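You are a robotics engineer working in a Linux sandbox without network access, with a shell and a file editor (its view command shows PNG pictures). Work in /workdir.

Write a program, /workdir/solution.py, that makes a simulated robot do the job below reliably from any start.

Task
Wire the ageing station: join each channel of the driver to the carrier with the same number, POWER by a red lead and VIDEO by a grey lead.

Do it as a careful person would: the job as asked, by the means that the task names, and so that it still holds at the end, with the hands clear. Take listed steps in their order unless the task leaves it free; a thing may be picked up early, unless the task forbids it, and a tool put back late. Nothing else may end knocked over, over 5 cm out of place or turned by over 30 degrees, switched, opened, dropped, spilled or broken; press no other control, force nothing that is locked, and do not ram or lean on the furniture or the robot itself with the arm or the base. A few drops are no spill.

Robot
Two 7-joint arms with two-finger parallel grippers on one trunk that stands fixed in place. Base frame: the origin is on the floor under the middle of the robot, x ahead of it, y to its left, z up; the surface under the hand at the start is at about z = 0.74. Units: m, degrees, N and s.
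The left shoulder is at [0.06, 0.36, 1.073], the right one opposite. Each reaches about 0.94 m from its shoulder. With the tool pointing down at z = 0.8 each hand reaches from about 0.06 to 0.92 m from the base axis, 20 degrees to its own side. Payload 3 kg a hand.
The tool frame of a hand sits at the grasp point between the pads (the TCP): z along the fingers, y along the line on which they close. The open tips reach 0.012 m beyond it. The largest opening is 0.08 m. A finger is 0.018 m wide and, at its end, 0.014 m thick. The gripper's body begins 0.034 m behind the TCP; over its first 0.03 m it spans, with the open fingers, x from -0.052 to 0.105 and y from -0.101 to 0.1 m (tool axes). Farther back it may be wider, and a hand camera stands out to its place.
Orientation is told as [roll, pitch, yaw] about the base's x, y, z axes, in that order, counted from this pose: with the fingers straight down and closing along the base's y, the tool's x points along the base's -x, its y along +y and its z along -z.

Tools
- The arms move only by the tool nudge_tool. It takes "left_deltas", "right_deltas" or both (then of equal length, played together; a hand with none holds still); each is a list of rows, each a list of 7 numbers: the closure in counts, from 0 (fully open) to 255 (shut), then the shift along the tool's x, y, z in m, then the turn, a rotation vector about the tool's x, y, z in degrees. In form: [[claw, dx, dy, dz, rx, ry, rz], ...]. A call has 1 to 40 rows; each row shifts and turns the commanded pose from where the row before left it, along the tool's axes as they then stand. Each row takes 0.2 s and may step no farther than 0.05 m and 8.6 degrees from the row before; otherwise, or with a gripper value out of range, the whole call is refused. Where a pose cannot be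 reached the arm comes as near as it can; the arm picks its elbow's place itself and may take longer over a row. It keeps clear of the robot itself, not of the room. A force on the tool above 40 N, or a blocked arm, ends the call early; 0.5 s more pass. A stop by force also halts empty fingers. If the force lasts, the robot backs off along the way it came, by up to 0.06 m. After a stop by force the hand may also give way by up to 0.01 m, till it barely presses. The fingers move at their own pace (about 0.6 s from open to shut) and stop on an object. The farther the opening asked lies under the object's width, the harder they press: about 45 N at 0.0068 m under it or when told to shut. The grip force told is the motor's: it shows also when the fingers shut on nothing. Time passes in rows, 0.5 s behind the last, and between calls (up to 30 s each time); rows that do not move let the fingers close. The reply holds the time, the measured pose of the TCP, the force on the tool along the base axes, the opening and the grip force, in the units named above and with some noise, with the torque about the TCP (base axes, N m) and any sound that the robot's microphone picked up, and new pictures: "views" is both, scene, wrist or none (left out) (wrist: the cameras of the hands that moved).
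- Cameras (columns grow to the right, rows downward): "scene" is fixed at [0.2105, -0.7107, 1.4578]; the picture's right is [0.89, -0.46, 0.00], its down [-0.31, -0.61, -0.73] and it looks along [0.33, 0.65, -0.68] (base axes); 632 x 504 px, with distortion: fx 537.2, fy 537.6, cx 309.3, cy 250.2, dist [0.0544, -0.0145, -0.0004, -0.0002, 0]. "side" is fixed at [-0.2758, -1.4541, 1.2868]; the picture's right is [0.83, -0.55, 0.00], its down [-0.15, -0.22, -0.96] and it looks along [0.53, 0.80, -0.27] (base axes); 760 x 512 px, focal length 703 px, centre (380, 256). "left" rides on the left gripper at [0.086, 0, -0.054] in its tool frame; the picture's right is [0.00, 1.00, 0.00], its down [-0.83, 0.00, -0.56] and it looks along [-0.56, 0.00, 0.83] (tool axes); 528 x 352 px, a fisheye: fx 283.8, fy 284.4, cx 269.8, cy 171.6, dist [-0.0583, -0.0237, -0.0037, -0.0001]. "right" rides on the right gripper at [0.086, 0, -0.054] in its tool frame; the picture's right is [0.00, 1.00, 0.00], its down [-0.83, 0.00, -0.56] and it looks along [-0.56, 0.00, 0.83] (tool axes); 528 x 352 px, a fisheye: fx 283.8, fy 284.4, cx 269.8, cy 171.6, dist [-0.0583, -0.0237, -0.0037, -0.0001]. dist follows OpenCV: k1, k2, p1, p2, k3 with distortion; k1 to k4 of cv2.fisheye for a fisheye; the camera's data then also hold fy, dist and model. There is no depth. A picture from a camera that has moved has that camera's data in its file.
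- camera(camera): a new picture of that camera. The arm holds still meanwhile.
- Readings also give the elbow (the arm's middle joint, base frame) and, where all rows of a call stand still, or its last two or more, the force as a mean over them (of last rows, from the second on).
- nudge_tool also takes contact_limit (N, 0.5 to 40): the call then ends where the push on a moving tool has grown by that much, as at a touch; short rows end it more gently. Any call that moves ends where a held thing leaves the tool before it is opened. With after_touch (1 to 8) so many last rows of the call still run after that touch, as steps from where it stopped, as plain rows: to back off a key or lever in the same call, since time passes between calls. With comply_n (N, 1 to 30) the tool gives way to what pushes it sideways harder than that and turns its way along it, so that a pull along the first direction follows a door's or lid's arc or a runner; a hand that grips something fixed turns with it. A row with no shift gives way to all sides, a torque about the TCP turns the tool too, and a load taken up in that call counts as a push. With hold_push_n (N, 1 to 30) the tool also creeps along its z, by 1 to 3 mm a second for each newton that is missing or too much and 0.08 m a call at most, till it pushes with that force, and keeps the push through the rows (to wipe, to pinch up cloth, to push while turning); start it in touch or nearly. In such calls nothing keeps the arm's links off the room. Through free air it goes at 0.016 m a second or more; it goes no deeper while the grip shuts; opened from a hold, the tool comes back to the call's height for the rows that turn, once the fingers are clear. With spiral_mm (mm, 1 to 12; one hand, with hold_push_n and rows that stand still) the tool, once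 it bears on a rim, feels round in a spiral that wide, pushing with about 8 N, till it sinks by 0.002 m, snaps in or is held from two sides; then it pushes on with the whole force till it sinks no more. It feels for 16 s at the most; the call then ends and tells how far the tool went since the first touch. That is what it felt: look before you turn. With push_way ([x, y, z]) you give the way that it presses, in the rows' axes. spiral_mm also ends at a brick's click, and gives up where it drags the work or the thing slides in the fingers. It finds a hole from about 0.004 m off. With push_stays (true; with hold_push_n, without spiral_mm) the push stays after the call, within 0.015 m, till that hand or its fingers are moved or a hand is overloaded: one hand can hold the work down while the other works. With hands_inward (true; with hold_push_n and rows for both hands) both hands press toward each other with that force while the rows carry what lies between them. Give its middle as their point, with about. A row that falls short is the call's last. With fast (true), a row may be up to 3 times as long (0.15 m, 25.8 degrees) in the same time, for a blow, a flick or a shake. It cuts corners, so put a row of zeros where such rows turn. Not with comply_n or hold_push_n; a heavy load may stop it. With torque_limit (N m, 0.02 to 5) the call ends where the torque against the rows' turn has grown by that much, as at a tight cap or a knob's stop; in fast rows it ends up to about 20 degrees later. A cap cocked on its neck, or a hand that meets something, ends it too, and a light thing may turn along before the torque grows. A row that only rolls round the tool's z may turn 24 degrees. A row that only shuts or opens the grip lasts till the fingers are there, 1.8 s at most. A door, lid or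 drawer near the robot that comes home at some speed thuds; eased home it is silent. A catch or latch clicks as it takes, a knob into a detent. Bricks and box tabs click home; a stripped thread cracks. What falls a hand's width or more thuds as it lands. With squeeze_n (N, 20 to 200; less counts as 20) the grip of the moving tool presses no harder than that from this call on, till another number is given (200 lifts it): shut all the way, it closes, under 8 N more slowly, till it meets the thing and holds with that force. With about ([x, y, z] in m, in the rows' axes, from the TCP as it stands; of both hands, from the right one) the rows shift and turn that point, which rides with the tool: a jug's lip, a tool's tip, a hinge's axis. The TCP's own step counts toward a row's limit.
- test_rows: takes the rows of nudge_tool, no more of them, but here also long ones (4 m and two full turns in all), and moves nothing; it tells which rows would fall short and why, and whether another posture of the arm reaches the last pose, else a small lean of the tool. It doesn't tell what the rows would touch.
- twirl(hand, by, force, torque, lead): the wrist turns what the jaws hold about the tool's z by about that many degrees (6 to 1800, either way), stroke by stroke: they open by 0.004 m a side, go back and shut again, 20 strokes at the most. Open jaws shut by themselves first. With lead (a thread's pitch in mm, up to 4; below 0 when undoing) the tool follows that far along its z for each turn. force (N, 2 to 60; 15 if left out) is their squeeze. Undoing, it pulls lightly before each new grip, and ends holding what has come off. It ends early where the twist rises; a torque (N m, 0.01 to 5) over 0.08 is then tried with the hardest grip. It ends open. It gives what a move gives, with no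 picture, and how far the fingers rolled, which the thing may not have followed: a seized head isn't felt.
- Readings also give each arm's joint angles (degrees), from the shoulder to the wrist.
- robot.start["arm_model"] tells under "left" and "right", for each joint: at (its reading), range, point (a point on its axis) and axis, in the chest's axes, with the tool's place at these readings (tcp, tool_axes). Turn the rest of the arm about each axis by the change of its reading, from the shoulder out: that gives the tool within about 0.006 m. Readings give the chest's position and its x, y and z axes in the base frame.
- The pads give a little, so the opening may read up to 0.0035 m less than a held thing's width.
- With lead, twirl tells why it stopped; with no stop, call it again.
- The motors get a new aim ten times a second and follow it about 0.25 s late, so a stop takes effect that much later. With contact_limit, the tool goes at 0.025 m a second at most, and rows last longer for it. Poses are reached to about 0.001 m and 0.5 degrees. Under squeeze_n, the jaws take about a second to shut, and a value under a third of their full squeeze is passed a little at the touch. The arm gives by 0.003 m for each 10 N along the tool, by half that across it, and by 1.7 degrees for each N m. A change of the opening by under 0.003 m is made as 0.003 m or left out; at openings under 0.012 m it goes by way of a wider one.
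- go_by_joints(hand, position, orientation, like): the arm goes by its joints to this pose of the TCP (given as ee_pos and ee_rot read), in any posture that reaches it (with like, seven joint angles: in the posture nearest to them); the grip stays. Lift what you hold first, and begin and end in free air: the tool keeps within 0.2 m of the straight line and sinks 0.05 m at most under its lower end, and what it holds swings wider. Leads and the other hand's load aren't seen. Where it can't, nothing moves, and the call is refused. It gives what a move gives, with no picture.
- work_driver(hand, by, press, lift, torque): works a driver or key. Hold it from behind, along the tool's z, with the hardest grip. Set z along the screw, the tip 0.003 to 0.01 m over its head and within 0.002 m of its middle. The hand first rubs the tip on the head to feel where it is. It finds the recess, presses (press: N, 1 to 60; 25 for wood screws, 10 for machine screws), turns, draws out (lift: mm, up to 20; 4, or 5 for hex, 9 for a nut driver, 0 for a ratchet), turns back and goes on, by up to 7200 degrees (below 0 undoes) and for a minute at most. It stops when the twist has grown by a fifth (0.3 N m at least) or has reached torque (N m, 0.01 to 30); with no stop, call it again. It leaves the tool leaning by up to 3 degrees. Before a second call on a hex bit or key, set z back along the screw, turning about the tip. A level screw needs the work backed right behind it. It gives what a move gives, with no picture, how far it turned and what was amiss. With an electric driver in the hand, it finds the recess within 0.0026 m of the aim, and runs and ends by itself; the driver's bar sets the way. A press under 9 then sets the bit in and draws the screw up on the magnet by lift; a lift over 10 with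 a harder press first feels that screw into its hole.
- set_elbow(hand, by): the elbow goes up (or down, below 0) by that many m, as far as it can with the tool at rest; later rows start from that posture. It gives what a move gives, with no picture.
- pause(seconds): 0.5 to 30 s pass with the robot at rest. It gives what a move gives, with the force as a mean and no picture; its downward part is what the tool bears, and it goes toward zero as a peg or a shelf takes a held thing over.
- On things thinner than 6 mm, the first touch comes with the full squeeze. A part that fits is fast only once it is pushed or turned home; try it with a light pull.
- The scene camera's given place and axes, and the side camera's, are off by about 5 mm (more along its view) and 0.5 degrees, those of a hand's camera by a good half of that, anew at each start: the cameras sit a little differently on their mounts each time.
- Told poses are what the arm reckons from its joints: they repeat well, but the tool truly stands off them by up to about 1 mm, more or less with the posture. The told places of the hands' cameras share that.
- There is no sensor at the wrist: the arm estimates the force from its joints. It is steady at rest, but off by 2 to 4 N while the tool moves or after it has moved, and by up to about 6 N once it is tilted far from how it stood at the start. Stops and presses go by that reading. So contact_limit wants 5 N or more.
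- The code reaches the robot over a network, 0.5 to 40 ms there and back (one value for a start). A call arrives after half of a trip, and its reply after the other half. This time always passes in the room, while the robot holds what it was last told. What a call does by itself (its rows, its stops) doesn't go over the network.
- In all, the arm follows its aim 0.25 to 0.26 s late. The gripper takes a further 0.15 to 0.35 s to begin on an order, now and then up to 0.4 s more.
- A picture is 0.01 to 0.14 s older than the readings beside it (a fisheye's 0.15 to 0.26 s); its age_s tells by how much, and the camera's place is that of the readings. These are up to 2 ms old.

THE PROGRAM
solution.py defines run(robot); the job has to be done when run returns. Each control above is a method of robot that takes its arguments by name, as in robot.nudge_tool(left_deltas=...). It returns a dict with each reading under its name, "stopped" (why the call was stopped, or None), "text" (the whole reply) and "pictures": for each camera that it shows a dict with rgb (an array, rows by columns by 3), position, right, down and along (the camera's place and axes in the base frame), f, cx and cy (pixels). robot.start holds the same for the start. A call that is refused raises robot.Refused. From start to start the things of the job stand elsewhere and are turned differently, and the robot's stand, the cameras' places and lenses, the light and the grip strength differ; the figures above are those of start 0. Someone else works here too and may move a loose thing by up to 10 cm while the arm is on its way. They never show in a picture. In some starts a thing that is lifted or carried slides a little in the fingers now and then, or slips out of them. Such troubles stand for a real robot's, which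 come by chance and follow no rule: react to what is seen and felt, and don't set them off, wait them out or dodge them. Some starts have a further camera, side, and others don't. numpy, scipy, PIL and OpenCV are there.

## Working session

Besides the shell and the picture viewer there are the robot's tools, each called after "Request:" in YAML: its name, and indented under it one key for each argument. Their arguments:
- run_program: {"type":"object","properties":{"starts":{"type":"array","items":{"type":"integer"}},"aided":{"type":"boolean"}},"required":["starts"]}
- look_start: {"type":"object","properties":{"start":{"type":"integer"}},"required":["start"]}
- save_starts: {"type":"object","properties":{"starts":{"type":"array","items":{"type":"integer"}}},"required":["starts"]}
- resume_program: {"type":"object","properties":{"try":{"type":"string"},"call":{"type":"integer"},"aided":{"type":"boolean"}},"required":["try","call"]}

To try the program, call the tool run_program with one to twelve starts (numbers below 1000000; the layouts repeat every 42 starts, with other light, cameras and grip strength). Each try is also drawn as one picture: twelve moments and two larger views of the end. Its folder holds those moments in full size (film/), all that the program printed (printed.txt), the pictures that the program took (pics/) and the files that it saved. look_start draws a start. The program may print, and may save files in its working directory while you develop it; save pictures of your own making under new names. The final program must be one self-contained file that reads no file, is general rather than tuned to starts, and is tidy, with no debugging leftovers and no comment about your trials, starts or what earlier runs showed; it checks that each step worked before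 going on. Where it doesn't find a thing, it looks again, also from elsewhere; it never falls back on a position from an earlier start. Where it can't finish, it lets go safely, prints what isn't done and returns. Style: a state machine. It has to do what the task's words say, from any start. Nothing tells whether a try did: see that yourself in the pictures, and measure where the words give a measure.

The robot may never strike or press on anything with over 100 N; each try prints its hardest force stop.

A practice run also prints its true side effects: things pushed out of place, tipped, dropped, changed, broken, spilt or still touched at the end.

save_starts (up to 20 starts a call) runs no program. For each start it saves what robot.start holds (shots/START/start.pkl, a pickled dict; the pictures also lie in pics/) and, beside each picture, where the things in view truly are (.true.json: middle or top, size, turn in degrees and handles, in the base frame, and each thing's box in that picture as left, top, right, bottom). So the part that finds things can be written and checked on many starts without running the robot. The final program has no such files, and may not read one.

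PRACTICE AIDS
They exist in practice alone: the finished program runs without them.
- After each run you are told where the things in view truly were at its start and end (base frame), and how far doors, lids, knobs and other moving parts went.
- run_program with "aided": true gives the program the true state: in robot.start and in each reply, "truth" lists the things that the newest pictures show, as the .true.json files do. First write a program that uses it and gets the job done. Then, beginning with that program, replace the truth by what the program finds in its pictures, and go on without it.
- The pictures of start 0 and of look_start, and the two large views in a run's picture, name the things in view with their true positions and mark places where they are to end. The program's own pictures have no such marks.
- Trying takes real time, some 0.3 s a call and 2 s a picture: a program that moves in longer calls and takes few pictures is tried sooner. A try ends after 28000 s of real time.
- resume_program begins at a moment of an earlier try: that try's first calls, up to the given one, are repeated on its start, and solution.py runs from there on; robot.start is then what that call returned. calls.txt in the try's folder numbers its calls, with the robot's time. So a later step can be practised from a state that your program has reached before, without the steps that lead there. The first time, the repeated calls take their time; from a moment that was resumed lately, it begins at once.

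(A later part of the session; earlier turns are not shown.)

```bash
cd /workdir; cat src/h_job.py
```

```text
# ---------------------------------------------------------------- the job

# Views of the sockets: y, tilt of the line of sight, lead of the camera's axis, yaw and roll.
SOCKET_VIEWS = ((0.30, 54, 4, 0, 0), (0.25, 50, -11, 0, 0), (0.19, 52, 2, -25, 0), (0.19, 52, 2, 25, 0),
                (0.12, 50, 4, 0, 18), (0.12, 50, 4, 0, -18), (0.05, 54, 4, 0, 0), (-0.03, 54, 4, 0, 0))
CARRY_HEIGHT, CLEAR_HEIGHT = 0.062, 0.18
FIRM_PUSH, HARDEST_PUSH = 18, 33
GOOD_GRASP = 6.0
ROUNDS_PER_PLUG, ROUNDS_IN_ALL = 36, 160


class Wiring:
    """The state machine. Each state is a method that does one step and returns the next state."""

    def __init__(self, robot):
        self.robot = robot
        self.hands = [Hand(robot, "left"), Hand(robot, "right")]
        self.hand = self.hands[0]
        pictures = robot.start["pictures"]
        self.views = [View(pictures[hand.name], hand) for hand in self.hands if hand.name in pictures]
        self.lookouts = [0.7, 0.8, 0.6]
        self.loose, self.seated, self.proud = [], set(), {}
        self.partner_places = {}
        self.presses = collections.Counter()
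        self.surveyed, self.overviewed = None, False
        self.plug = self.socket = self.relief = self.grasp = self.held = None
        self.idle_force, self.felt = None, False
        self.rounds = self.all_rounds = self.misses = 0
        self.pulls = []

    def run(self):
        state = self.locate
        while state:
            try:
                state = state()
            except self.robot.Refused as refusal:
                print(f"The robot refused a move: {refusal}")
                state = self.report if state in (self.give_up, self.finish) else self.give_up

    def use(self, hand):
        for other in self.hands:
            if other is not hand:
                other.park()
        self.hand = hand

    def each_hand(self):
        for hand in sorted(self.hands, key=lambda hand: hand is not self.hand):
            self.use(hand)
            yield hand

    # ------------------------------------------------------------ finding the boxes

    def locate(self):
        rig, score = locate_rig(self.views) if self.views else (None, 0)
        if score < 0.3:
            return self.search
        for hand in self.hands:
            hand.frame = hand.frame @ rig
        return self.calibrate

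    def search(self):
        """Look for the boxes again, from other places."""
        if not self.lookouts:
            print("The driver and the carriers were not found.")
            return self.finish
        x, self.views = self.lookouts.pop(0), []
        for hand in self.hands:
            hand.forget_rig()
        for hand in self.each_hand():
            self.views += [hand.look_at(np.array([x, hand.side * y, BOX_HEIGHT]), 0.36, 25, 5)
                           for y in (0.1, 0.3)]
        self.views = [view for view in self.views if view]
        return self.locate

    def calibrate(self):
        for hand in self.each_hand():
            views = [hand.look_at(np.array([0, hand.side * y, SOCKET_HEIGHT]), 0.14, *how)
                     for y, *how in SOCKET_VIEWS]
            if calibrate(hand, [view for view in views if view]) < 20:
                return self.search
        return self.overview

    # ------------------------------------------------------------ looking at the leads

    def look_down(self, y):
        return self.hand.look_at(np.array([-0.125, y, 0]), 0.29, 1, 13)

    def look_across(self, y):
        return self.hand.look_at(np.array([-0.1, y, 0]), 0.3, 42, 3)

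    def overview(self):
        """Look at the whole bench, each hand at its own side, and check every socket."""
        views = []
        for hand in self.each_hand():
            views += [self.look_down(hand.side * y) for y in (0.06, 0.22, 0.38)]
            views += [self.look_across(hand.side * y) for y in (0.32, 0.12)]
        self.views = [view for view in views if view]
        gaps = {socket: gap_at(self.views, socket) for socket in SOCKETS}
        self.seated = {socket for socket in SOCKETS if gaps[socket] is not None}
        self.proud = {socket: gaps[socket] for socket in self.seated if gaps[socket] > 0.0033}
        self.loose = track_plugs(self.views, -0.5, 0.5, self.loose, self.seated)
        self.surveyed, self.overviewed = None, True
        return self.choose

    def survey(self):
        """Look at the chosen plug and its surroundings from three sides."""
        y = self.plug.position[1]
        side = 1 if self.hand.aim[1, 3] > y else -1
        views = [self.look_down(y + 0.13 * side), self.look_across(y), self.look_down(y - 0.13 * side)]
        self.views = [view for view in views if view]
        self.loose = track_plugs(self.views, y - 0.2, y + 0.2, self.loose, self.seated)
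        self.surveyed = y
        return self.choose

    def is_surveyed(self, plug):
        return self.surveyed is not None and abs(plug.position[1] - self.surveyed) < 0.06

    # ------------------------------------------------------------ choosing

    def leads(self):
        """The pairs of plugs that share a cord; a seated plug comes first in its pair."""
        @functools.lru_cache(maxsize=None)
        def cost(first, second):
            if second.socket:
                return np.inf
            if first.socket:
                apart = np.linalg.norm(second.position - self.partner_places.get(first.socket, first.position))
            else:
                apart = max(np.linalg.norm(second.position - first.position) - 0.05, 0)
            return min(join_cost(first.cord, second.cord), 14) + min(apart / 0.02, 10)

        ends = [Plug.seated_in(socket) for socket in self.seated if socket.mate not in self.seated]
        for plug in ends:
            plug.cord = trace_cord(self.views, plug)
        return [pair for colour in COLOURS
                for pair in pair_up([plug for plug in ends + self.loose if plug.colour == colour], cost)[1]]

    def next_move(self):
        """The plug and the socket that come next, or None. A lead that is begun is finished first."""
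        leads = self.leads()
        for first, second in leads:
            if first.socket:
                return second, first.socket.mate
        wired = [link for link in LINKS if {link, link.mate} & self.seated]
        outlook = plan_order(leads, wired, self.hands)
        if not outlook:
            return None
        moves = {job: first_move(*job, self.hands)[1:] for job in outlook}
        lead, link = min(outlook, key=lambda job: outlook[job] - 3 * self.is_surveyed(moves[job][0]))
        plug, socket = moves[lead, link]
        self.partner_places[socket] = lead[lead[0] is plug].position
        return plug, socket

    def choose(self):
        self.rounds, self.all_rounds = self.rounds + 1, self.all_rounds + 1
        if self.rounds > ROUNDS_PER_PLUG or self.all_rounds > ROUNDS_IN_ALL:
            return self.finish
        for self.socket in self.proud:
            if self.presses[self.socket] < 3:
                return self.press_home
        complete = len(self.seated) == len(SOCKETS)
        if not self.overviewed and (complete or len(self.loose) + len(self.seated) < len(SOCKETS)):
            return self.overview
        if complete:
            return self.finish
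        move = self.next_move()
        if not move:
            return self.scan
        self.plug, self.socket = move
        spare = {hand: handiness(hand, *move) for hand in self.hands}
        self.use(max(spare, key=lambda hand: spare[hand] + 0.03 * (hand is self.hand and spare[hand] > 0)))
        return self.approach if self.is_surveyed(self.plug) else self.survey

    def scan(self):
        """A plug is missing: survey the bench stretch by stretch, and look at it all in between."""
        stretch = self.rounds % 7
        if stretch == 6:
            return self.overview
        y = -0.375 + 0.15 * stretch + 0.02 * (self.rounds // 7 - 2)
        self.use(self.hands[int(y < 0)])
        self.plug = Plug(RED, pose((0, y, 0)))
        return self.survey

    # ------------------------------------------------------------ picking up

    def plan(self):
        """Plan a grasp of the plug. The more often it has been pulled about, the worse one will do,
        but not if such grasps have just failed."""
        others = [plug for plug in self.loose if not plug.is_among([self.plug])]
        self.relief = Relief(self.views, self.plug, others, self.seated)
        limit = (GOOD_GRASP + 3 * len(self.pulls)) * (1 - self.misses / 2)
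        self.grasp = plan_plug_grasp(self.relief, self.hand, self.plug.settled(), self.socket, limit)
        return self.grasp

    def hover(self):
        return self.hand.fly(shifted(self.grasp.entry, (0, 0, 0.05)), opening=self.grasp.opening)

    def approach(self):
        """Go above the plug, and see from there whether it still lies as it did."""
        self.surveyed = None
        if self.plan():
            self.hover()
            view = self.hand.look()
        else:
            view = self.hand.look_at(self.plug.position, 0.17, 30, 12) or self.hand.look()
        if shares([view], self.plug)[1] > 0.35:
            return self.choose
        self.views.append(view)
        self.loose.remove(self.plug)
        self.plug = fit_plug(self.views, self.plug, neighbours(self.plug, self.loose))
        self.plug.cord = trace_cord(self.views, self.plug)
        self.loose.append(self.plug)
        return self.pick if self.plan() else self.pull_free

    def come_in(self):
        """Go down to just above the thing to be gripped, by way of the grasp's entry."""
        hand, entry = self.hand, self.grasp.entry
        if not hand.travel(shifted(entry, (0, 0, 0.05)), opening=self.grasp.opening):
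            return False
        hand.move(shifted(entry, (0, 0, 0.035)))
        hand.trim()
        return hand.move(entry, at_height(self.grasp.tool, entry[2, 3]), step=0.005, contact_limit=10)

    def stay_above(self):
        """A cord that is pushed aside may take the plug along: look, and go after it."""
        grasp = self.grasp
        for _ in range(4):
            plug = follow_plug(self.hand.look(), self.plug)
            if not plug:
                return False
            slide = plug.pose @ np.linalg.inv(self.plug.pose)
            distance, angle = separation(slide @ grasp.tool, grasp.tool)
            if distance < 0.002 and angle < 6:
                return True
            self.plug.pose, grasp.tool = plug.pose, slide @ grasp.tool
            if self.relief.blocked(apply(grasp.tool, underside(grasp.opening, grasp.opening))):
                return False
            if not self.hand.move(at_height(grasp.tool, grasp.entry[2, 3]), step=0.004, contact_limit=10):
                return False
        return False

    def take(self, narrowest, widest):
        """Go down and close the fingers. Tells whether they hold something of such a width."""
        hand, tool = self.hand, self.grasp.tool
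        hand.trim()
        hand.move(tool, step=0.003, contact_limit=8)
        if hand.pose[2, 3] > tool[2, 3] + self.grasp.leeway:
            return False
        hand.move(rest=2, opening=0)
        return narrowest - 0.0022 < hand.opening < widest + 0.0003

    def pick(self):
        width = 2 * BODY_HALF[self.plug.colour][1]
        self.misses += 1
        if self.come_in() and (not self.grasp.brushes or self.stay_above()) and self.take(width, width):
            self.held = as_held(self.hand.pose, self.plug.settled())
            return self.carry
        return self.let_go

    def pull_free(self):
        """Draw a plug that can't be gripped where it lies to a freer place, by its own cord."""
        anchor = self.socket.mate if self.socket.mate in self.seated else None
        self.grasp = plan_cord_grasp(self.relief, self.hand, self.plug, anchor, self.pulls[-3:])
        self.misses = 0
        self.pulls.append(self.grasp.tool[:3, 3] if self.grasp else self.plug.position)
        if self.grasp and self.hover() and self.come_in() and self.take(2 * CORD_RADIUS, 0.008):
            raised = shifted(self.hand.aim, (0, 0, 0.004))
            goal = shifted(raised, plan_pull(self.relief, self.plug, raised, self.socket, anchor))
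            self.hand.move(raised, goal, shifted(goal, (0, 0, -0.002)), step=0.005, contact_limit=10)
        return self.let_go

    def let_go(self):
        if self.hand.claw == 255:
            self.hand.move(rest=2, opening=max(self.hand.opening + 0.007, 0.014))
        return self.rise

    def rise(self):
        """Go up until no cord can still hang on a finger. If one does, slip out from under it."""
        hand = self.hand
        for turn in (0, 50, -50, 0):
            start, idle = hand.aim, hand.force
            if hand.move(at_height(start, CLEAR_HEIGHT), step=0.01, contact_limit=11):
                break
            pull = (hand.force - idle) * (1, 1, 0)
            slack = at_height(hand.pose, max(hand.pose[2, 3] - 0.04, 0.08))
            slack = shifted(slack, 0.03 * pull / (np.linalg.norm(pull) + 1))
            hand.move(slack, step=0.01, contact_limit=11)
            hand.move(tool_pose(hand.aim[:3, 3], turn), opening=FULL_OPENING, contact_limit=11)
        return self.choose

    # ------------------------------------------------------------ plugging in

    def tool_for(self, x, z=None):
        """The tool's pose that holds the plug square to its socket, this far from home."""
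        place = self.hand.socket_position(self.socket) + (SEATED_X + x, 0, 0)
        return (pose(place) if z is None else at_height(pose(place), z)) @ np.linalg.inv(self.held)

    def holds_plug(self):
        return self.hand.opening > 2 * BODY_HALF[self.plug.colour][1] - 0.003

    @property
    def depth(self):
        """How far the held plug still is from home, below 0."""
        return (self.hand.pose @ self.held)[0, 3] - self.hand.socket_position(self.socket)[0] - SEATED_X

    @property
    def rim(self):
        """The depth at which the plug's tip reaches the front of the box."""
        return -2 * TIP_HALF[self.socket.colour][0]

    @property
    def thrust(self):
        return (self.idle_force - self.hand.force)[0]

    def step_in(self):
        return self.hand.move(shifted(self.hand.aim, (0.002, 0, 0)))

    def carry(self):
        hand = self.hand
        way = [shifted(hand.aim, (0, 0, 0.003))]
        if is_covered(self.relief, self.plug):
            way.append(shifted(way[0], (0, 0, 0.005) - 0.025 * self.plug.pose[:3, 0] * (1, 1, 0)))
        ahead = self.tool_for(-0.04, CARRY_HEIGHT)
        lifted = at_height(way[-1], ahead[2, 3])
        way += [lifted, shifted(lifted, (min(ahead[0, 3] - lifted[0, 3], 0), 0, 0)), ahead, self.tool_for(-0.03)]
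        arrived = hand.move(*way, step=0.01, turn=4, contact_limit=min(10 + 1.5 * self.rounds, 22))
        if not self.holds_plug():
            return self.let_go
        return self.line_up if arrived else self.put_down

    def line_up(self):
        for gap in (0.01, 0.006, 0.0035):
            self.hand.trim()
            self.hand.move(self.tool_for(self.rim - gap), step=0.004, contact_limit=12)
        self.idle_force, self.felt = self.hand.force, False
        return self.push if self.holds_plug() else self.let_go

    def push(self):
        """Push in small steps until the plug snaps home."""
        for _ in range(25):
            self.step_in()
            if self.hand.snapped:
                return self.bed_in
            if self.thrust > 11 and self.depth < self.rim + 0.002 and not self.felt:
                return self.feel
            if self.thrust > HARDEST_PUSH or self.depth > 0.008 or not self.holds_plug():
                break
        return self.withdraw

    def feel(self):
        """The tip bears on the front of the box: feel round for the hole."""
        hand = self.hand
        self.felt = True
        hand.move(hand.pose, rest=1)
        hand.move(rest=2, hold_push_n=12, spiral_mm=6, push_way=self.held[:3, 0].tolist())
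        hand.trim()
        if hand.snapped:
            return self.bed_in
        return self.push if self.depth > self.rim + 0.001 else self.withdraw

    def bed_in(self):
        """The plug has snapped in: push on until it bears firmly."""
        for _ in range(5):
            self.step_in()
            if self.thrust > FIRM_PUSH:
                break
        self.seated.add(self.socket)
        self.loose.remove(self.plug)
        self.rounds, self.misses, self.pulls, self.overviewed = 0, 0, [], False
        return self.release

    def release(self):
        """Open the fingers no wider than the plugs on both sides allow."""
        hand = self.hand
        hand.move(hand.pose, rest=1)
        beside = [np.sign(other.y - self.socket.y) for other in self.seated
                  if 0 < abs(other.y - self.socket.y) < 0.035]
        hand.move(rest=2, opening=hand.opening + (0.009, 0.006, 0.0042)[len(beside)])
        hand.move(shifted(hand.aim, (0, -0.001 * sum(beside), 0)))
        return self.rise

    def withdraw(self):
        """Draw a plug back that hasn't snapped in. If it stays behind, the next overview will tell."""
        self.overviewed = False
        self.hand.trim()
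        self.hand.move(shifted(self.hand.aim, (-0.03 - self.depth, 0, 0)), step=0.004)
        return self.put_down if self.holds_plug() else self.let_go

    def put_down(self):
        hand = self.hand
        tool = shifted(free_spot(self.relief, self.plug), (0, 0, 0.001)) @ np.linalg.inv(self.held)
        height = max(hand.aim[2, 3], tool[2, 3] + CARRY_HEIGHT * (hand.aim[2, 3] > 0.035))
        hand.move(at_height(hand.aim, height), at_height(tool, height), step=0.01, turn=4, contact_limit=14)
        hand.move(at_height(hand.aim, tool[2, 3]), step=0.005, contact_limit=8)
        return self.let_go

    def press_home(self):
        """Put the fingers astride the cord behind a plug that stands out, and push on its shoulders."""
        self.use(self.hands[int(self.socket.y < 0)])
        hand, gap = self.hand, self.proud.pop(self.socket)
        self.presses[self.socket] += 1
        self.overviewed = False
        for pitch in (0, -7, -14, -21):
            self.held = np.linalg.inv(tool_pose((-0.023, 0, -0.004), pitch=pitch) @ pose((0, 0, -FINGER_REACH)))
            if hand.spare_reach(self.tool_for(0)) > 0:
                break
        behind = self.tool_for(-gap - 0.006)
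        width = 2 * BODY_HALF[self.socket.colour][1]
        hand.fly(shifted(behind, (0, 0, 0.03)), opening=0.016)
        hand.trim()
        if hand.move(behind, step=0.004, contact_limit=8):
            hand.move(rest=2, opening=width - 0.0045)
            self.idle_force = hand.force
            for _ in range(20):
                if not self.step_in() or self.thrust > FIRM_PUSH + 8 * self.presses[self.socket] or self.depth > 0.004:
                    break
            hand.move(behind, step=0.004)
            hand.move(rest=2, opening=0.016)
        return self.rise

    # ------------------------------------------------------------ ending

    def give_up(self):
        self.let_go()
        self.rise()
        return self.finish

    def finish(self):
        for hand in self.hands:
            hand.park()
        return self.report

    def report(self):
        for socket in SOCKETS:
            if socket not in self.seated:
                print(f"Not done: there is no plug in {socket}.")
            elif socket in self.proud:
                print(f"Not done: the plug in {socket} is not quite home.")


def run(robot):
    Wiring(robot).run()
```

```bash
cd /workdir; cat src/g_grasp.py
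```

```text
# ---------------------------------------------------------------- planning a grasp

class Relief:
    """What stands in the way around a plug, as three maps of heights: the rigid things, the leads
    when they are pressed down, and the cords that hang in the air."""

    CELL = 0.002

    def __init__(self, views, target, others, seated):
        self.corner = np.array([-0.34, target.position[1] - 0.17])
        self.sweep_height = target.settled().top + 0.0025
        xs, ys = (start + self.CELL * np.arange(n) for start, n in zip(self.corner, (260, 170)))
        self.ground = grid(xs, ys, [0])
        self.rigid, self.low, self.raised = np.zeros((3, len(xs), len(ys)))
        self.anchored = {socket: trace_cord(views, Plug.seated_in(socket), beam=100)[0][0]
                         for socket in seated if abs(socket.y - target.position[1]) < 0.16}
        self.add_cords(views, target, others)
        self.add_cords_above(target)
        for low, high in BOXES:
            inside = np.all((self.ground > np.subtract(low, 0.003)) & (self.ground < np.add(high, 0.003)), -1)
            self.rigid[inside] = np.maximum(self.rigid[inside], high[2] + 0.001)
        for plug in [*map(Plug.settled, others), *map(Plug.seated_in, seated)]:
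            heights = self.rigid if plug.socket else self.low
            for centre, half in plug.parts:
                inside = self.under(plug, centre, half)
                heights[inside] = np.maximum(heights[inside], apply(plug.pose, centre)[2] + half[2])

    def add_cords(self, views, target, others):
        """Enter what the views show, but for the plug's own cord. A cord shows as an upright run of
        voxels, and lies at the middle of it."""
        levels = np.arange(-0.012, 0.067, 0.003)
        solid = occupancy(views, self.ground[:, :, None] + np.outer(levels, (0, 0, 1)), [target, *others]) > 0.5
        upright = np.pad(np.ones((1, 1, 3, 1)), ((1, 1), (1, 1), (0, 0), (1, 1)))
        own = ndimage.zoom(target.cord[0][0], (4, 1), order=1)
        for row, column, run, colour in ndimage.find_objects(ndimage.label(solid, upright)[0]):
            place = self.ground[row.start, column.start] + (0, 0, levels[run].mean())
            is_own = (COLOURS[colour.start] == target.colour
                      and np.linalg.norm((own - place) * (1, 1, 0.4), axis=1).min() < 0.004)
            if levels[run][-1] > 0.001 and not is_own:
                self.low[row, column] = 2 * CORD_RADIUS
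                self.raised[row, column] = max(self.raised[row, column].item(), place[2] * (place[2] > 0.007))

    def add_cords_above(self, target):
        """A cord above the plug hardly stands out from it, so there it is followed from its socket."""
        traced = np.zeros_like(self.raised)
        for path in self.anchored.values():
            cells = self.cells(path)[:, ::-1].tolist()
            for start, end, height in zip(cells, cells[1:], path[1:, 2]):
                cv2.line(traced, start, end, height * (height > 0.007), 2)
        for part in target.parts:
            inside = self.under(target, *part)
            self.low[inside], self.raised[inside] = 0, traced[inside]

    def under(self, plug, centre, half):
        local = apply(np.linalg.inv(plug.pose), self.ground + (0, 0, plug.position[2]))
        return np.all(abs(local - centre)[..., :2] < half[:2] + 0.001, -1)

    def cells(self, points):
        return np.rint((points[..., :2] - self.corner) / self.CELL).astype(int)

    def read(self, layer, points):
        rows, columns = np.moveaxis(np.clip(self.cells(points), 0, np.subtract(layer.shape, 1)), -1, 0)
        return layer[rows, columns]

    def blocked(self, points):
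        """Whether any of the points lies in something rigid."""
        return np.any(self.read(self.rigid, points) > points[..., 2], -1)

    def clutter(self, points):
        """A cost of about 1 for each point that lies well inside a lead."""
        return ramp(self.read(self.low, points) - points[..., 2], -0.0005, 0.0035).sum(-1)

    def overhead(self, points):
        """How many of the points have a cord hanging above them."""
        return (self.read(self.raised, points) > 0).sum(-1)

    def crowding(self, spots, heading):
        """The cost of a plug lying at each of these spots, to be gripped there later."""
        def around(length, width, z):
            area = grid(span(-length, length, 0.003), span(-width, width, 0.003), [z])
            return spots[:, None] * (1, 1, 0) + apply(pose(yaw=heading), area.reshape(-1, 3))

        near_edge = (spots[:, 0] < -0.24) | (abs(spots[:, 1]) > max(CARRIER_Y) + 0.09)
        return (0.3 * self.clutter(around(0.015, 0.027, 0.0045))
                + 0.25 * self.overhead(around(0.015, 0.015, 0)) + 0.05 * self.overhead(around(0.024, 0.027, 0))
                + 10 * self.blocked(around(0.027, 0.039, 0.03)) + 20 * near_edge)


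@functools.lru_cache(maxsize=None)
def underside(opening, width):
    """Points under the gripper, and on the way of its fingertips as they close on this width."""
    tips = grid(span(-FINGER_HALF_WIDTH, FINGER_HALF_WIDTH, 0.003),
                span(width / 2 + 0.003, opening / 2 + FINGER_THICKNESS, 0.002), [FINGER_REACH])
    rest = [grid(span(low[0], high[0], 0.008), span(low[1], high[1], 0.006), [high[2]])
            for low, high in [*gripper_boxes(opening)[2:], CAMERA_BOX]]
    return np.vstack([points.reshape(-1, 3) for points in (tips, tips * (1, -1, 1), *rest)])


@dataclass
class Grasp:
    tool: np.ndarray
    entry: np.ndarray
    opening: float
    leeway: float
    brushes: bool
    cost: float


def options(**choices):
    """All combinations of the choices, each a {value: cost}, from the cheapest on."""
    combinations = itertools.product(*(choice.items() for choice in choices.values()))
    priced = [(sum(cost for _, cost in chosen), [value for value, _ in chosen]) for chosen in combinations]
    return sorted(priced, key=lambda option: option[0])


def both_ways(costs):
    return {sign * value: cost for value, cost in costs.items() for sign in (1, -1)}


PLUG_GRASPS = options(lift={0.002: 0, 0.0035: 0.3, 0.005: 0.8, 0.0065: 2},
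                      along={-0.002: 0, -0.006: 0.6, 0.0: 0.4, -0.009: 2},
                      aside=both_ways({0: 0, 0.0025: 0.6}), gap={0.005: 0, 0.0025: 0.5},
                      yaw=both_ways({0: 0, 8: 0.8, 16: 2.2}),
                      pitch={0: 0, -7: 0.5, -14: 1.1, -21: 2, 8: 1},
                      roll=both_ways({0: 0, 3: 0.8, 6: 2}))
CORD_GRASPS = options(lift={0: 0}, along={0: 0},
                      aside=both_ways({0: 0, 0.002: 0.5}), gap={0.006: 0, 0.004: 0.7},
                      yaw=both_ways({0: 0, 20: 0.8, 40: 2}),
                      pitch={0: 0, -8: 0.8, -15: 2}, roll={0: 0})
SWEEPS = np.arange(-0.045, 0.046, 0.003)
STRIP = grid(span(-0.012, 0.012, 0.002), span(-0.08, 0.08, 0.002), [FINGER_REACH]).reshape(-1, 3)
STRIP_POINTS_PER_CORD = 30


def plan_entry(relief, tool, opening, side):
    """Where to come down so that no hanging cord gets between the fingers, where it would catch on
    the pads, and the cost of that. From there the hand goes sideways, pushing such cords away."""
    inner, outer = opening / 2, opening / 2 + FINGER_THICKNESS + 0.002

    def meeting(offsets):
        return np.interp(offsets, [inner + 0.002, inner + 0.009, outer - 0.003, outer], [18, 2.5, 2, 0])

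    heights = relief.read(relief.raised, apply(tool, STRIP))
    offsets, high = STRIP[heights > 0, 1], heights[heights > 0] > relief.sweep_height + 0.002
    at_entry = offsets - SWEEPS[:, None]
    pushed = np.maximum(outer - np.sign(at_entry) * offsets, 0)
    cords = np.where(high, meeting(abs(at_entry)) + 2.5 * (pushed / 0.026) ** 2, meeting(abs(offsets) + 0.005))
    points = apply(tool, underside(opening, opening))
    rise = max(relief.sweep_height - points[:, 2].min(), 0.004)
    shifts = SWEEPS[:, None] * tool[:3, 1] * (1, 1, 0) + (0, 0, rise)
    costs = cords.sum(1) / STRIP_POINTS_PER_CORD + 20 * abs(SWEEPS) + 0.7 * (shifts[:, 1] * side < -0.001)
    blocked = relief.blocked(points + shifts[:, None]) | (relief.clutter(points + shifts[:, None]) > 1)
    middle = len(SWEEPS) // 2
    for outward in (np.s_[middle:], np.s_[middle::-1]):
        costs[outward][np.logical_or.accumulate(blocked[outward])] = np.inf
    return shifted(tool, shifts[costs.argmin()]), costs.min()


def plan_grasp(relief, place, half, grasps, reachable, limit, side=0):
    """The cheapest of these grasps of a thing with this pose and these half sizes, or None. It
    prefers to come in from the given side."""
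    bottom = pose(place[:3, 3] - (0, 0, half[2]), angles(place)[0])
    best = None
    for cost, (lift, along, aside, gap, yaw, pitch, roll) in grasps:
        if cost >= limit:
            break
        if abs(aside) > gap - 0.002:
            continue
        slant = np.radians(abs(yaw))
        opening = round(2 * (half[1] / np.cos(slant) + FINGER_HALF_WIDTH * np.tan(slant) + gap), 3)
        tool = bottom @ tool_pose((along, aside, lift), yaw, pitch, roll) @ pose((0, 0, -FINGER_REACH))
        points = apply(tool, underside(opening, 2 * half[1]))
        cost += relief.clutter(points)
        if cost >= limit or relief.blocked(points + (0, 0, 0.003)):
            continue
        entry, entry_cost = plan_entry(relief, tool, opening, side)
        if cost + entry_cost < limit and reachable(tool):
            limit = cost + entry_cost
            best = Grasp(tool, entry, opening, max(half[2] + 0.001 - lift, 0.0015), entry_cost > 0.5, limit)
    return best


def as_held(tool, plug):
    """The plug's pose in the tool frame, once the pads have centred and squared it."""
    local = np.linalg.inv(tool @ FINGERS_DOWN) @ plug.pose
    pitch = -np.degrees(np.arctan2(local[2, 0], local[0, 0]))
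    return FINGERS_DOWN @ pose(local[:3, 3] * (1, 0, 1), pitch=pitch)


def plan_plug_grasp(relief, hand, plug, socket, limit):
    """A grasp with which the hand can also bring the plug home."""
    def reachable(tool):
        home = Plug.seated_in(socket).pose @ np.linalg.inv(as_held(tool, plug))
        tips = apply(home, grid([-FINGER_HALF_WIDTH, FINGER_HALF_WIDTH], [0], [0, FINGER_REACH]))
        return min(hand.spare_reach(tool), hand.spare_reach(home)) > 0 and tips[..., 0].max() < -0.003

    side = np.sign(socket.y - plug.position[1])
    return plan_grasp(relief, plug.pose, BODY_HALF[plug.colour], PLUG_GRASPS, reachable, limit, side)


def is_covered(relief, plug):
    """Whether a cord crosses the front of the plug."""
    front = grid(span(0, 0.026, 0.002), span(-0.012, 0.012, 0.002), [0])
    return relief.overhead(apply(plug.pose, front.reshape(-1, 3))) > 4


def plan_cord_grasp(relief, hand, plug, anchor, tried):
    """A grasp of the plug's own cord where that lies low and apart from the wired cords, not far
    from the plug and not at one of the places already tried."""
    def nearness(points, far, near):
        return ramp(np.linalg.norm(np.reshape(points, (-1, 3))[:, :2] - (x, y), axis=1).min(initial=1), far, near)

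    wired = [cord for socket, cord in relief.anchored.items() if socket != anchor]
    path, best = plug.cord[0][0], None
    for index in range(1, len(path) - 1, 2):
        way, (x, y, z) = path[index - 1] - path[index + 1], path[index]
        place = pose((x, y, max(z - 0.003, CORD_RADIUS)), np.degrees(np.arctan2(way[1], way[0])))
        extra = (0.2 * index + 500 * max(z - 0.006, 0)
                 + 18 * nearness(wired, 0.013, 0.006) + 6 * nearness(tried, 0.025, 0.01))
        grasp = plan_grasp(relief, place, np.full(3, CORD_RADIUS), CORD_GRASPS,
                           lambda tool: hand.spare_reach(tool) > 0, (best.cost if best else 30) - extra)
        if grasp:
            best = replace(grasp, cost=grasp.cost + extra)
    return best


def plan_pull(relief, plug, tool, socket, anchor):
    """The shift of a hand on the plug's cord that draws the plug to a freer place, and if it is far
    from its socket, nearer to that. The cord's other end may be anchored in a socket."""
    grip = tool[:3, 3]
    way = (grip - plug.position) * (1, 1, 0)
    lever = np.linalg.norm(way)
    lengths, turns = grid([0.03, 0.045, 0.06, 0.08], np.arange(-75, 76, 15)).reshape(-1, 2).T
    shifts = np.array([apply(pose(yaw=turn), way * length / lever) for length, turn in zip(lengths, turns)])
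    towed = way + shifts
    spots = plug.position + towed * (1 - lever / np.linalg.norm(towed, axis=1, keepdims=True))
    tracks = apply(tool, underside(0.004, 0.004)) + shifts[:, None, None] * span(0.2, 1, 0.2)[:, None, None]
    costs = (relief.crowding(spots, plug.heading) + 0.02 * relief.overhead(tracks).sum(1)
             + 20 * relief.blocked(tracks).any(1) + 50 * lengths + 0.02 * abs(turns)
             + 100 * np.maximum(abs(spots[:, 1] - socket.y) - 0.15, 0))
    if anchor:
        used = CORD_STEP * np.linalg.norm(plug.cord[0][0] - grip, axis=1).argmin()
        needed = np.linalg.norm(grip + shifts - (SEATED_X - BOOT_END, anchor.y, SOCKET_HEIGHT), axis=1)
        costs += 2000 * np.maximum(used + needed + 0.015 - CORD_LENGTH, 0)
    return shifts[costs.argmin()]


def free_spot(relief, plug):
    """A pose close to the plug's own where it would lie flat and free."""
    ys = plug.position[1] + span(-0.08, 0.08, 0.01)
    spots = grid(span(-0.19, -0.07, 0.01), ys, [0]).reshape(-1, 3)
    under = grid(span(-0.024, 0.024, 0.003), span(-0.009, 0.009, 0.003), [0.001]).reshape(-1, 3)
    costs = (relief.crowding(spots, 0) + 0.3 * relief.clutter(spots[:, None] + under)
             + 60 * np.linalg.norm(spots - plug.position, axis=1))
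    return pose(spots[costs.argmin()] + (0, 0, BODY_HALF[plug.colour][2]))


# ---------------------------------------------------------------- planning the order

def loop_of(link):
    """Where the cord will hang, about, once this link is wired."""
    half_span = abs(link.y - link.mate.y) / 2
    depth = np.sqrt((CORD_LENGTH / 2.15) ** 2 - half_span ** 2)
    across = np.linspace(-1, 1, 61)
    return np.column_stack([SEATED_X - BOOT_END - depth * (1 - across ** 2),
                            (link.y + link.mate.y) / 2 + half_span * across])


def burial(plug, link):
    """The cost of this link's cord and plugs being in the way of a plug that is still loose."""
    distance = np.linalg.norm(loop_of(link) - plug.position[:2], axis=1).min()
    beside = min(abs(plug.position[1] - socket.y) for socket in (link, link.mate))
    return (10 * ramp(distance, 0.04, 0.008) ** 2
            + 3 * ramp(plug.position[0], -0.07, -0.05) * ramp(beside, 0.055, 0.04))


def resting(plug, lead):
    """The cost of moving this lead while the plug's cord lies on top of it, close to the plug."""
    gaps = plug.cord[0][0][:, None] - np.vstack([end.cord[0][0] for end in lead])
    on_top = np.any((np.linalg.norm(gaps[..., :2], axis=-1) < 0.004) & (gaps[..., 2] > 0.002), axis=1)
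    return 6 * np.max(on_top * ramp(np.arange(len(on_top)) * CORD_STEP, 0.1, 0.04))


def handiness(hand, plug, socket):
    """The hand's spare reach for this move. A plug that it can't bring home it can still draw nearer."""
    at_plug, at_socket = (hand.spare_reach(tool_pose(place))
                          for place in (plug.position, (0, socket.y, SOCKET_HEIGHT)))
    return min(at_plug, max(at_socket, -0.08))


def first_move(lead, link, hands):
    """The cost of wiring the link with this lead, the plug to begin with and its socket. The left
    plug goes to the left socket, so that the cord isn't twisted. The first move must not drag the
    other plug far, nor hang the cord above it."""
    leftward = sum(plug.pose[:3, 1] for plug in lead) + (0, 0.5, 0)
    plugs = sorted(lead, key=lambda plug: plug.position @ leftward)
    moves = list(zip(plugs, sorted((link, link.mate), key=lambda socket: socket.y)))
    stretch = sum(np.interp(max(handiness(hand, *move) for hand in hands), [-0.08, -0.06, -0.015], [50, 5, 0])
                  for move in moves)
    ways = []
    for side, (plug, socket), (partner, mate) in ((1, *moves), (-1, *moves[::-1])):
        first = np.linalg.norm(plug.position[:2] - (-0.04, socket.y))
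        second = np.linalg.norm(partner.position[:2] - (-0.04, mate.y))
        crossing = ramp(side * (socket.y - partner.position[1]), -0.07, -0.01) ** 2
        swinging = ramp(first, 0.12, 0.25) * ramp(partner.position[0], -0.12, -0.07)
        cost = (first / 0.25) ** 5 + 5 * (first ** 2 + second ** 2) + 10 * crossing + 2 * swinging
        ways.append((cost + stretch, plug, socket))
    return min(ways, key=lambda way: way[0])


def squeeze(link, wired):
    """The cost of working next to seated plugs, mostly of working between two."""
    return (0, 0.2, 3)[sum(abs(other.y - link.y) < 0.035 for other in wired)]


def plan_order(leads, wired, hands):
    """For each lead and link that could come next, the cost of finishing the job that way."""
    move = {(lead, link): first_move(lead, link, hands)[0]
            for lead in leads for link in LINKS if link.colour == lead[0].colour}
    buried = {(lead, link): sum(burial(plug, link) for plug in lead) for lead in leads for link in LINKS}
    dragged = {(upper, lower): sum(resting(plug, lower) for plug in upper)
               for upper, lower in itertools.permutations(leads, 2)}

    def outlook(leads, wired):
        return {(lead, link): move[lead, link] + squeeze(link, wired)
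                + sum(dragged[other, lead] for other in leads - {lead})
                + sum(buried[lead, other] for other in wired) + rest(leads - {lead}, wired | {link})
                for lead, link in move if lead in leads and link not in wired}

    @functools.lru_cache(maxsize=None)
    def rest(leads, wired):
        return min(outlook(leads, wired).values(), default=0)

    return outlook(frozenset(leads), frozenset(wired))
```

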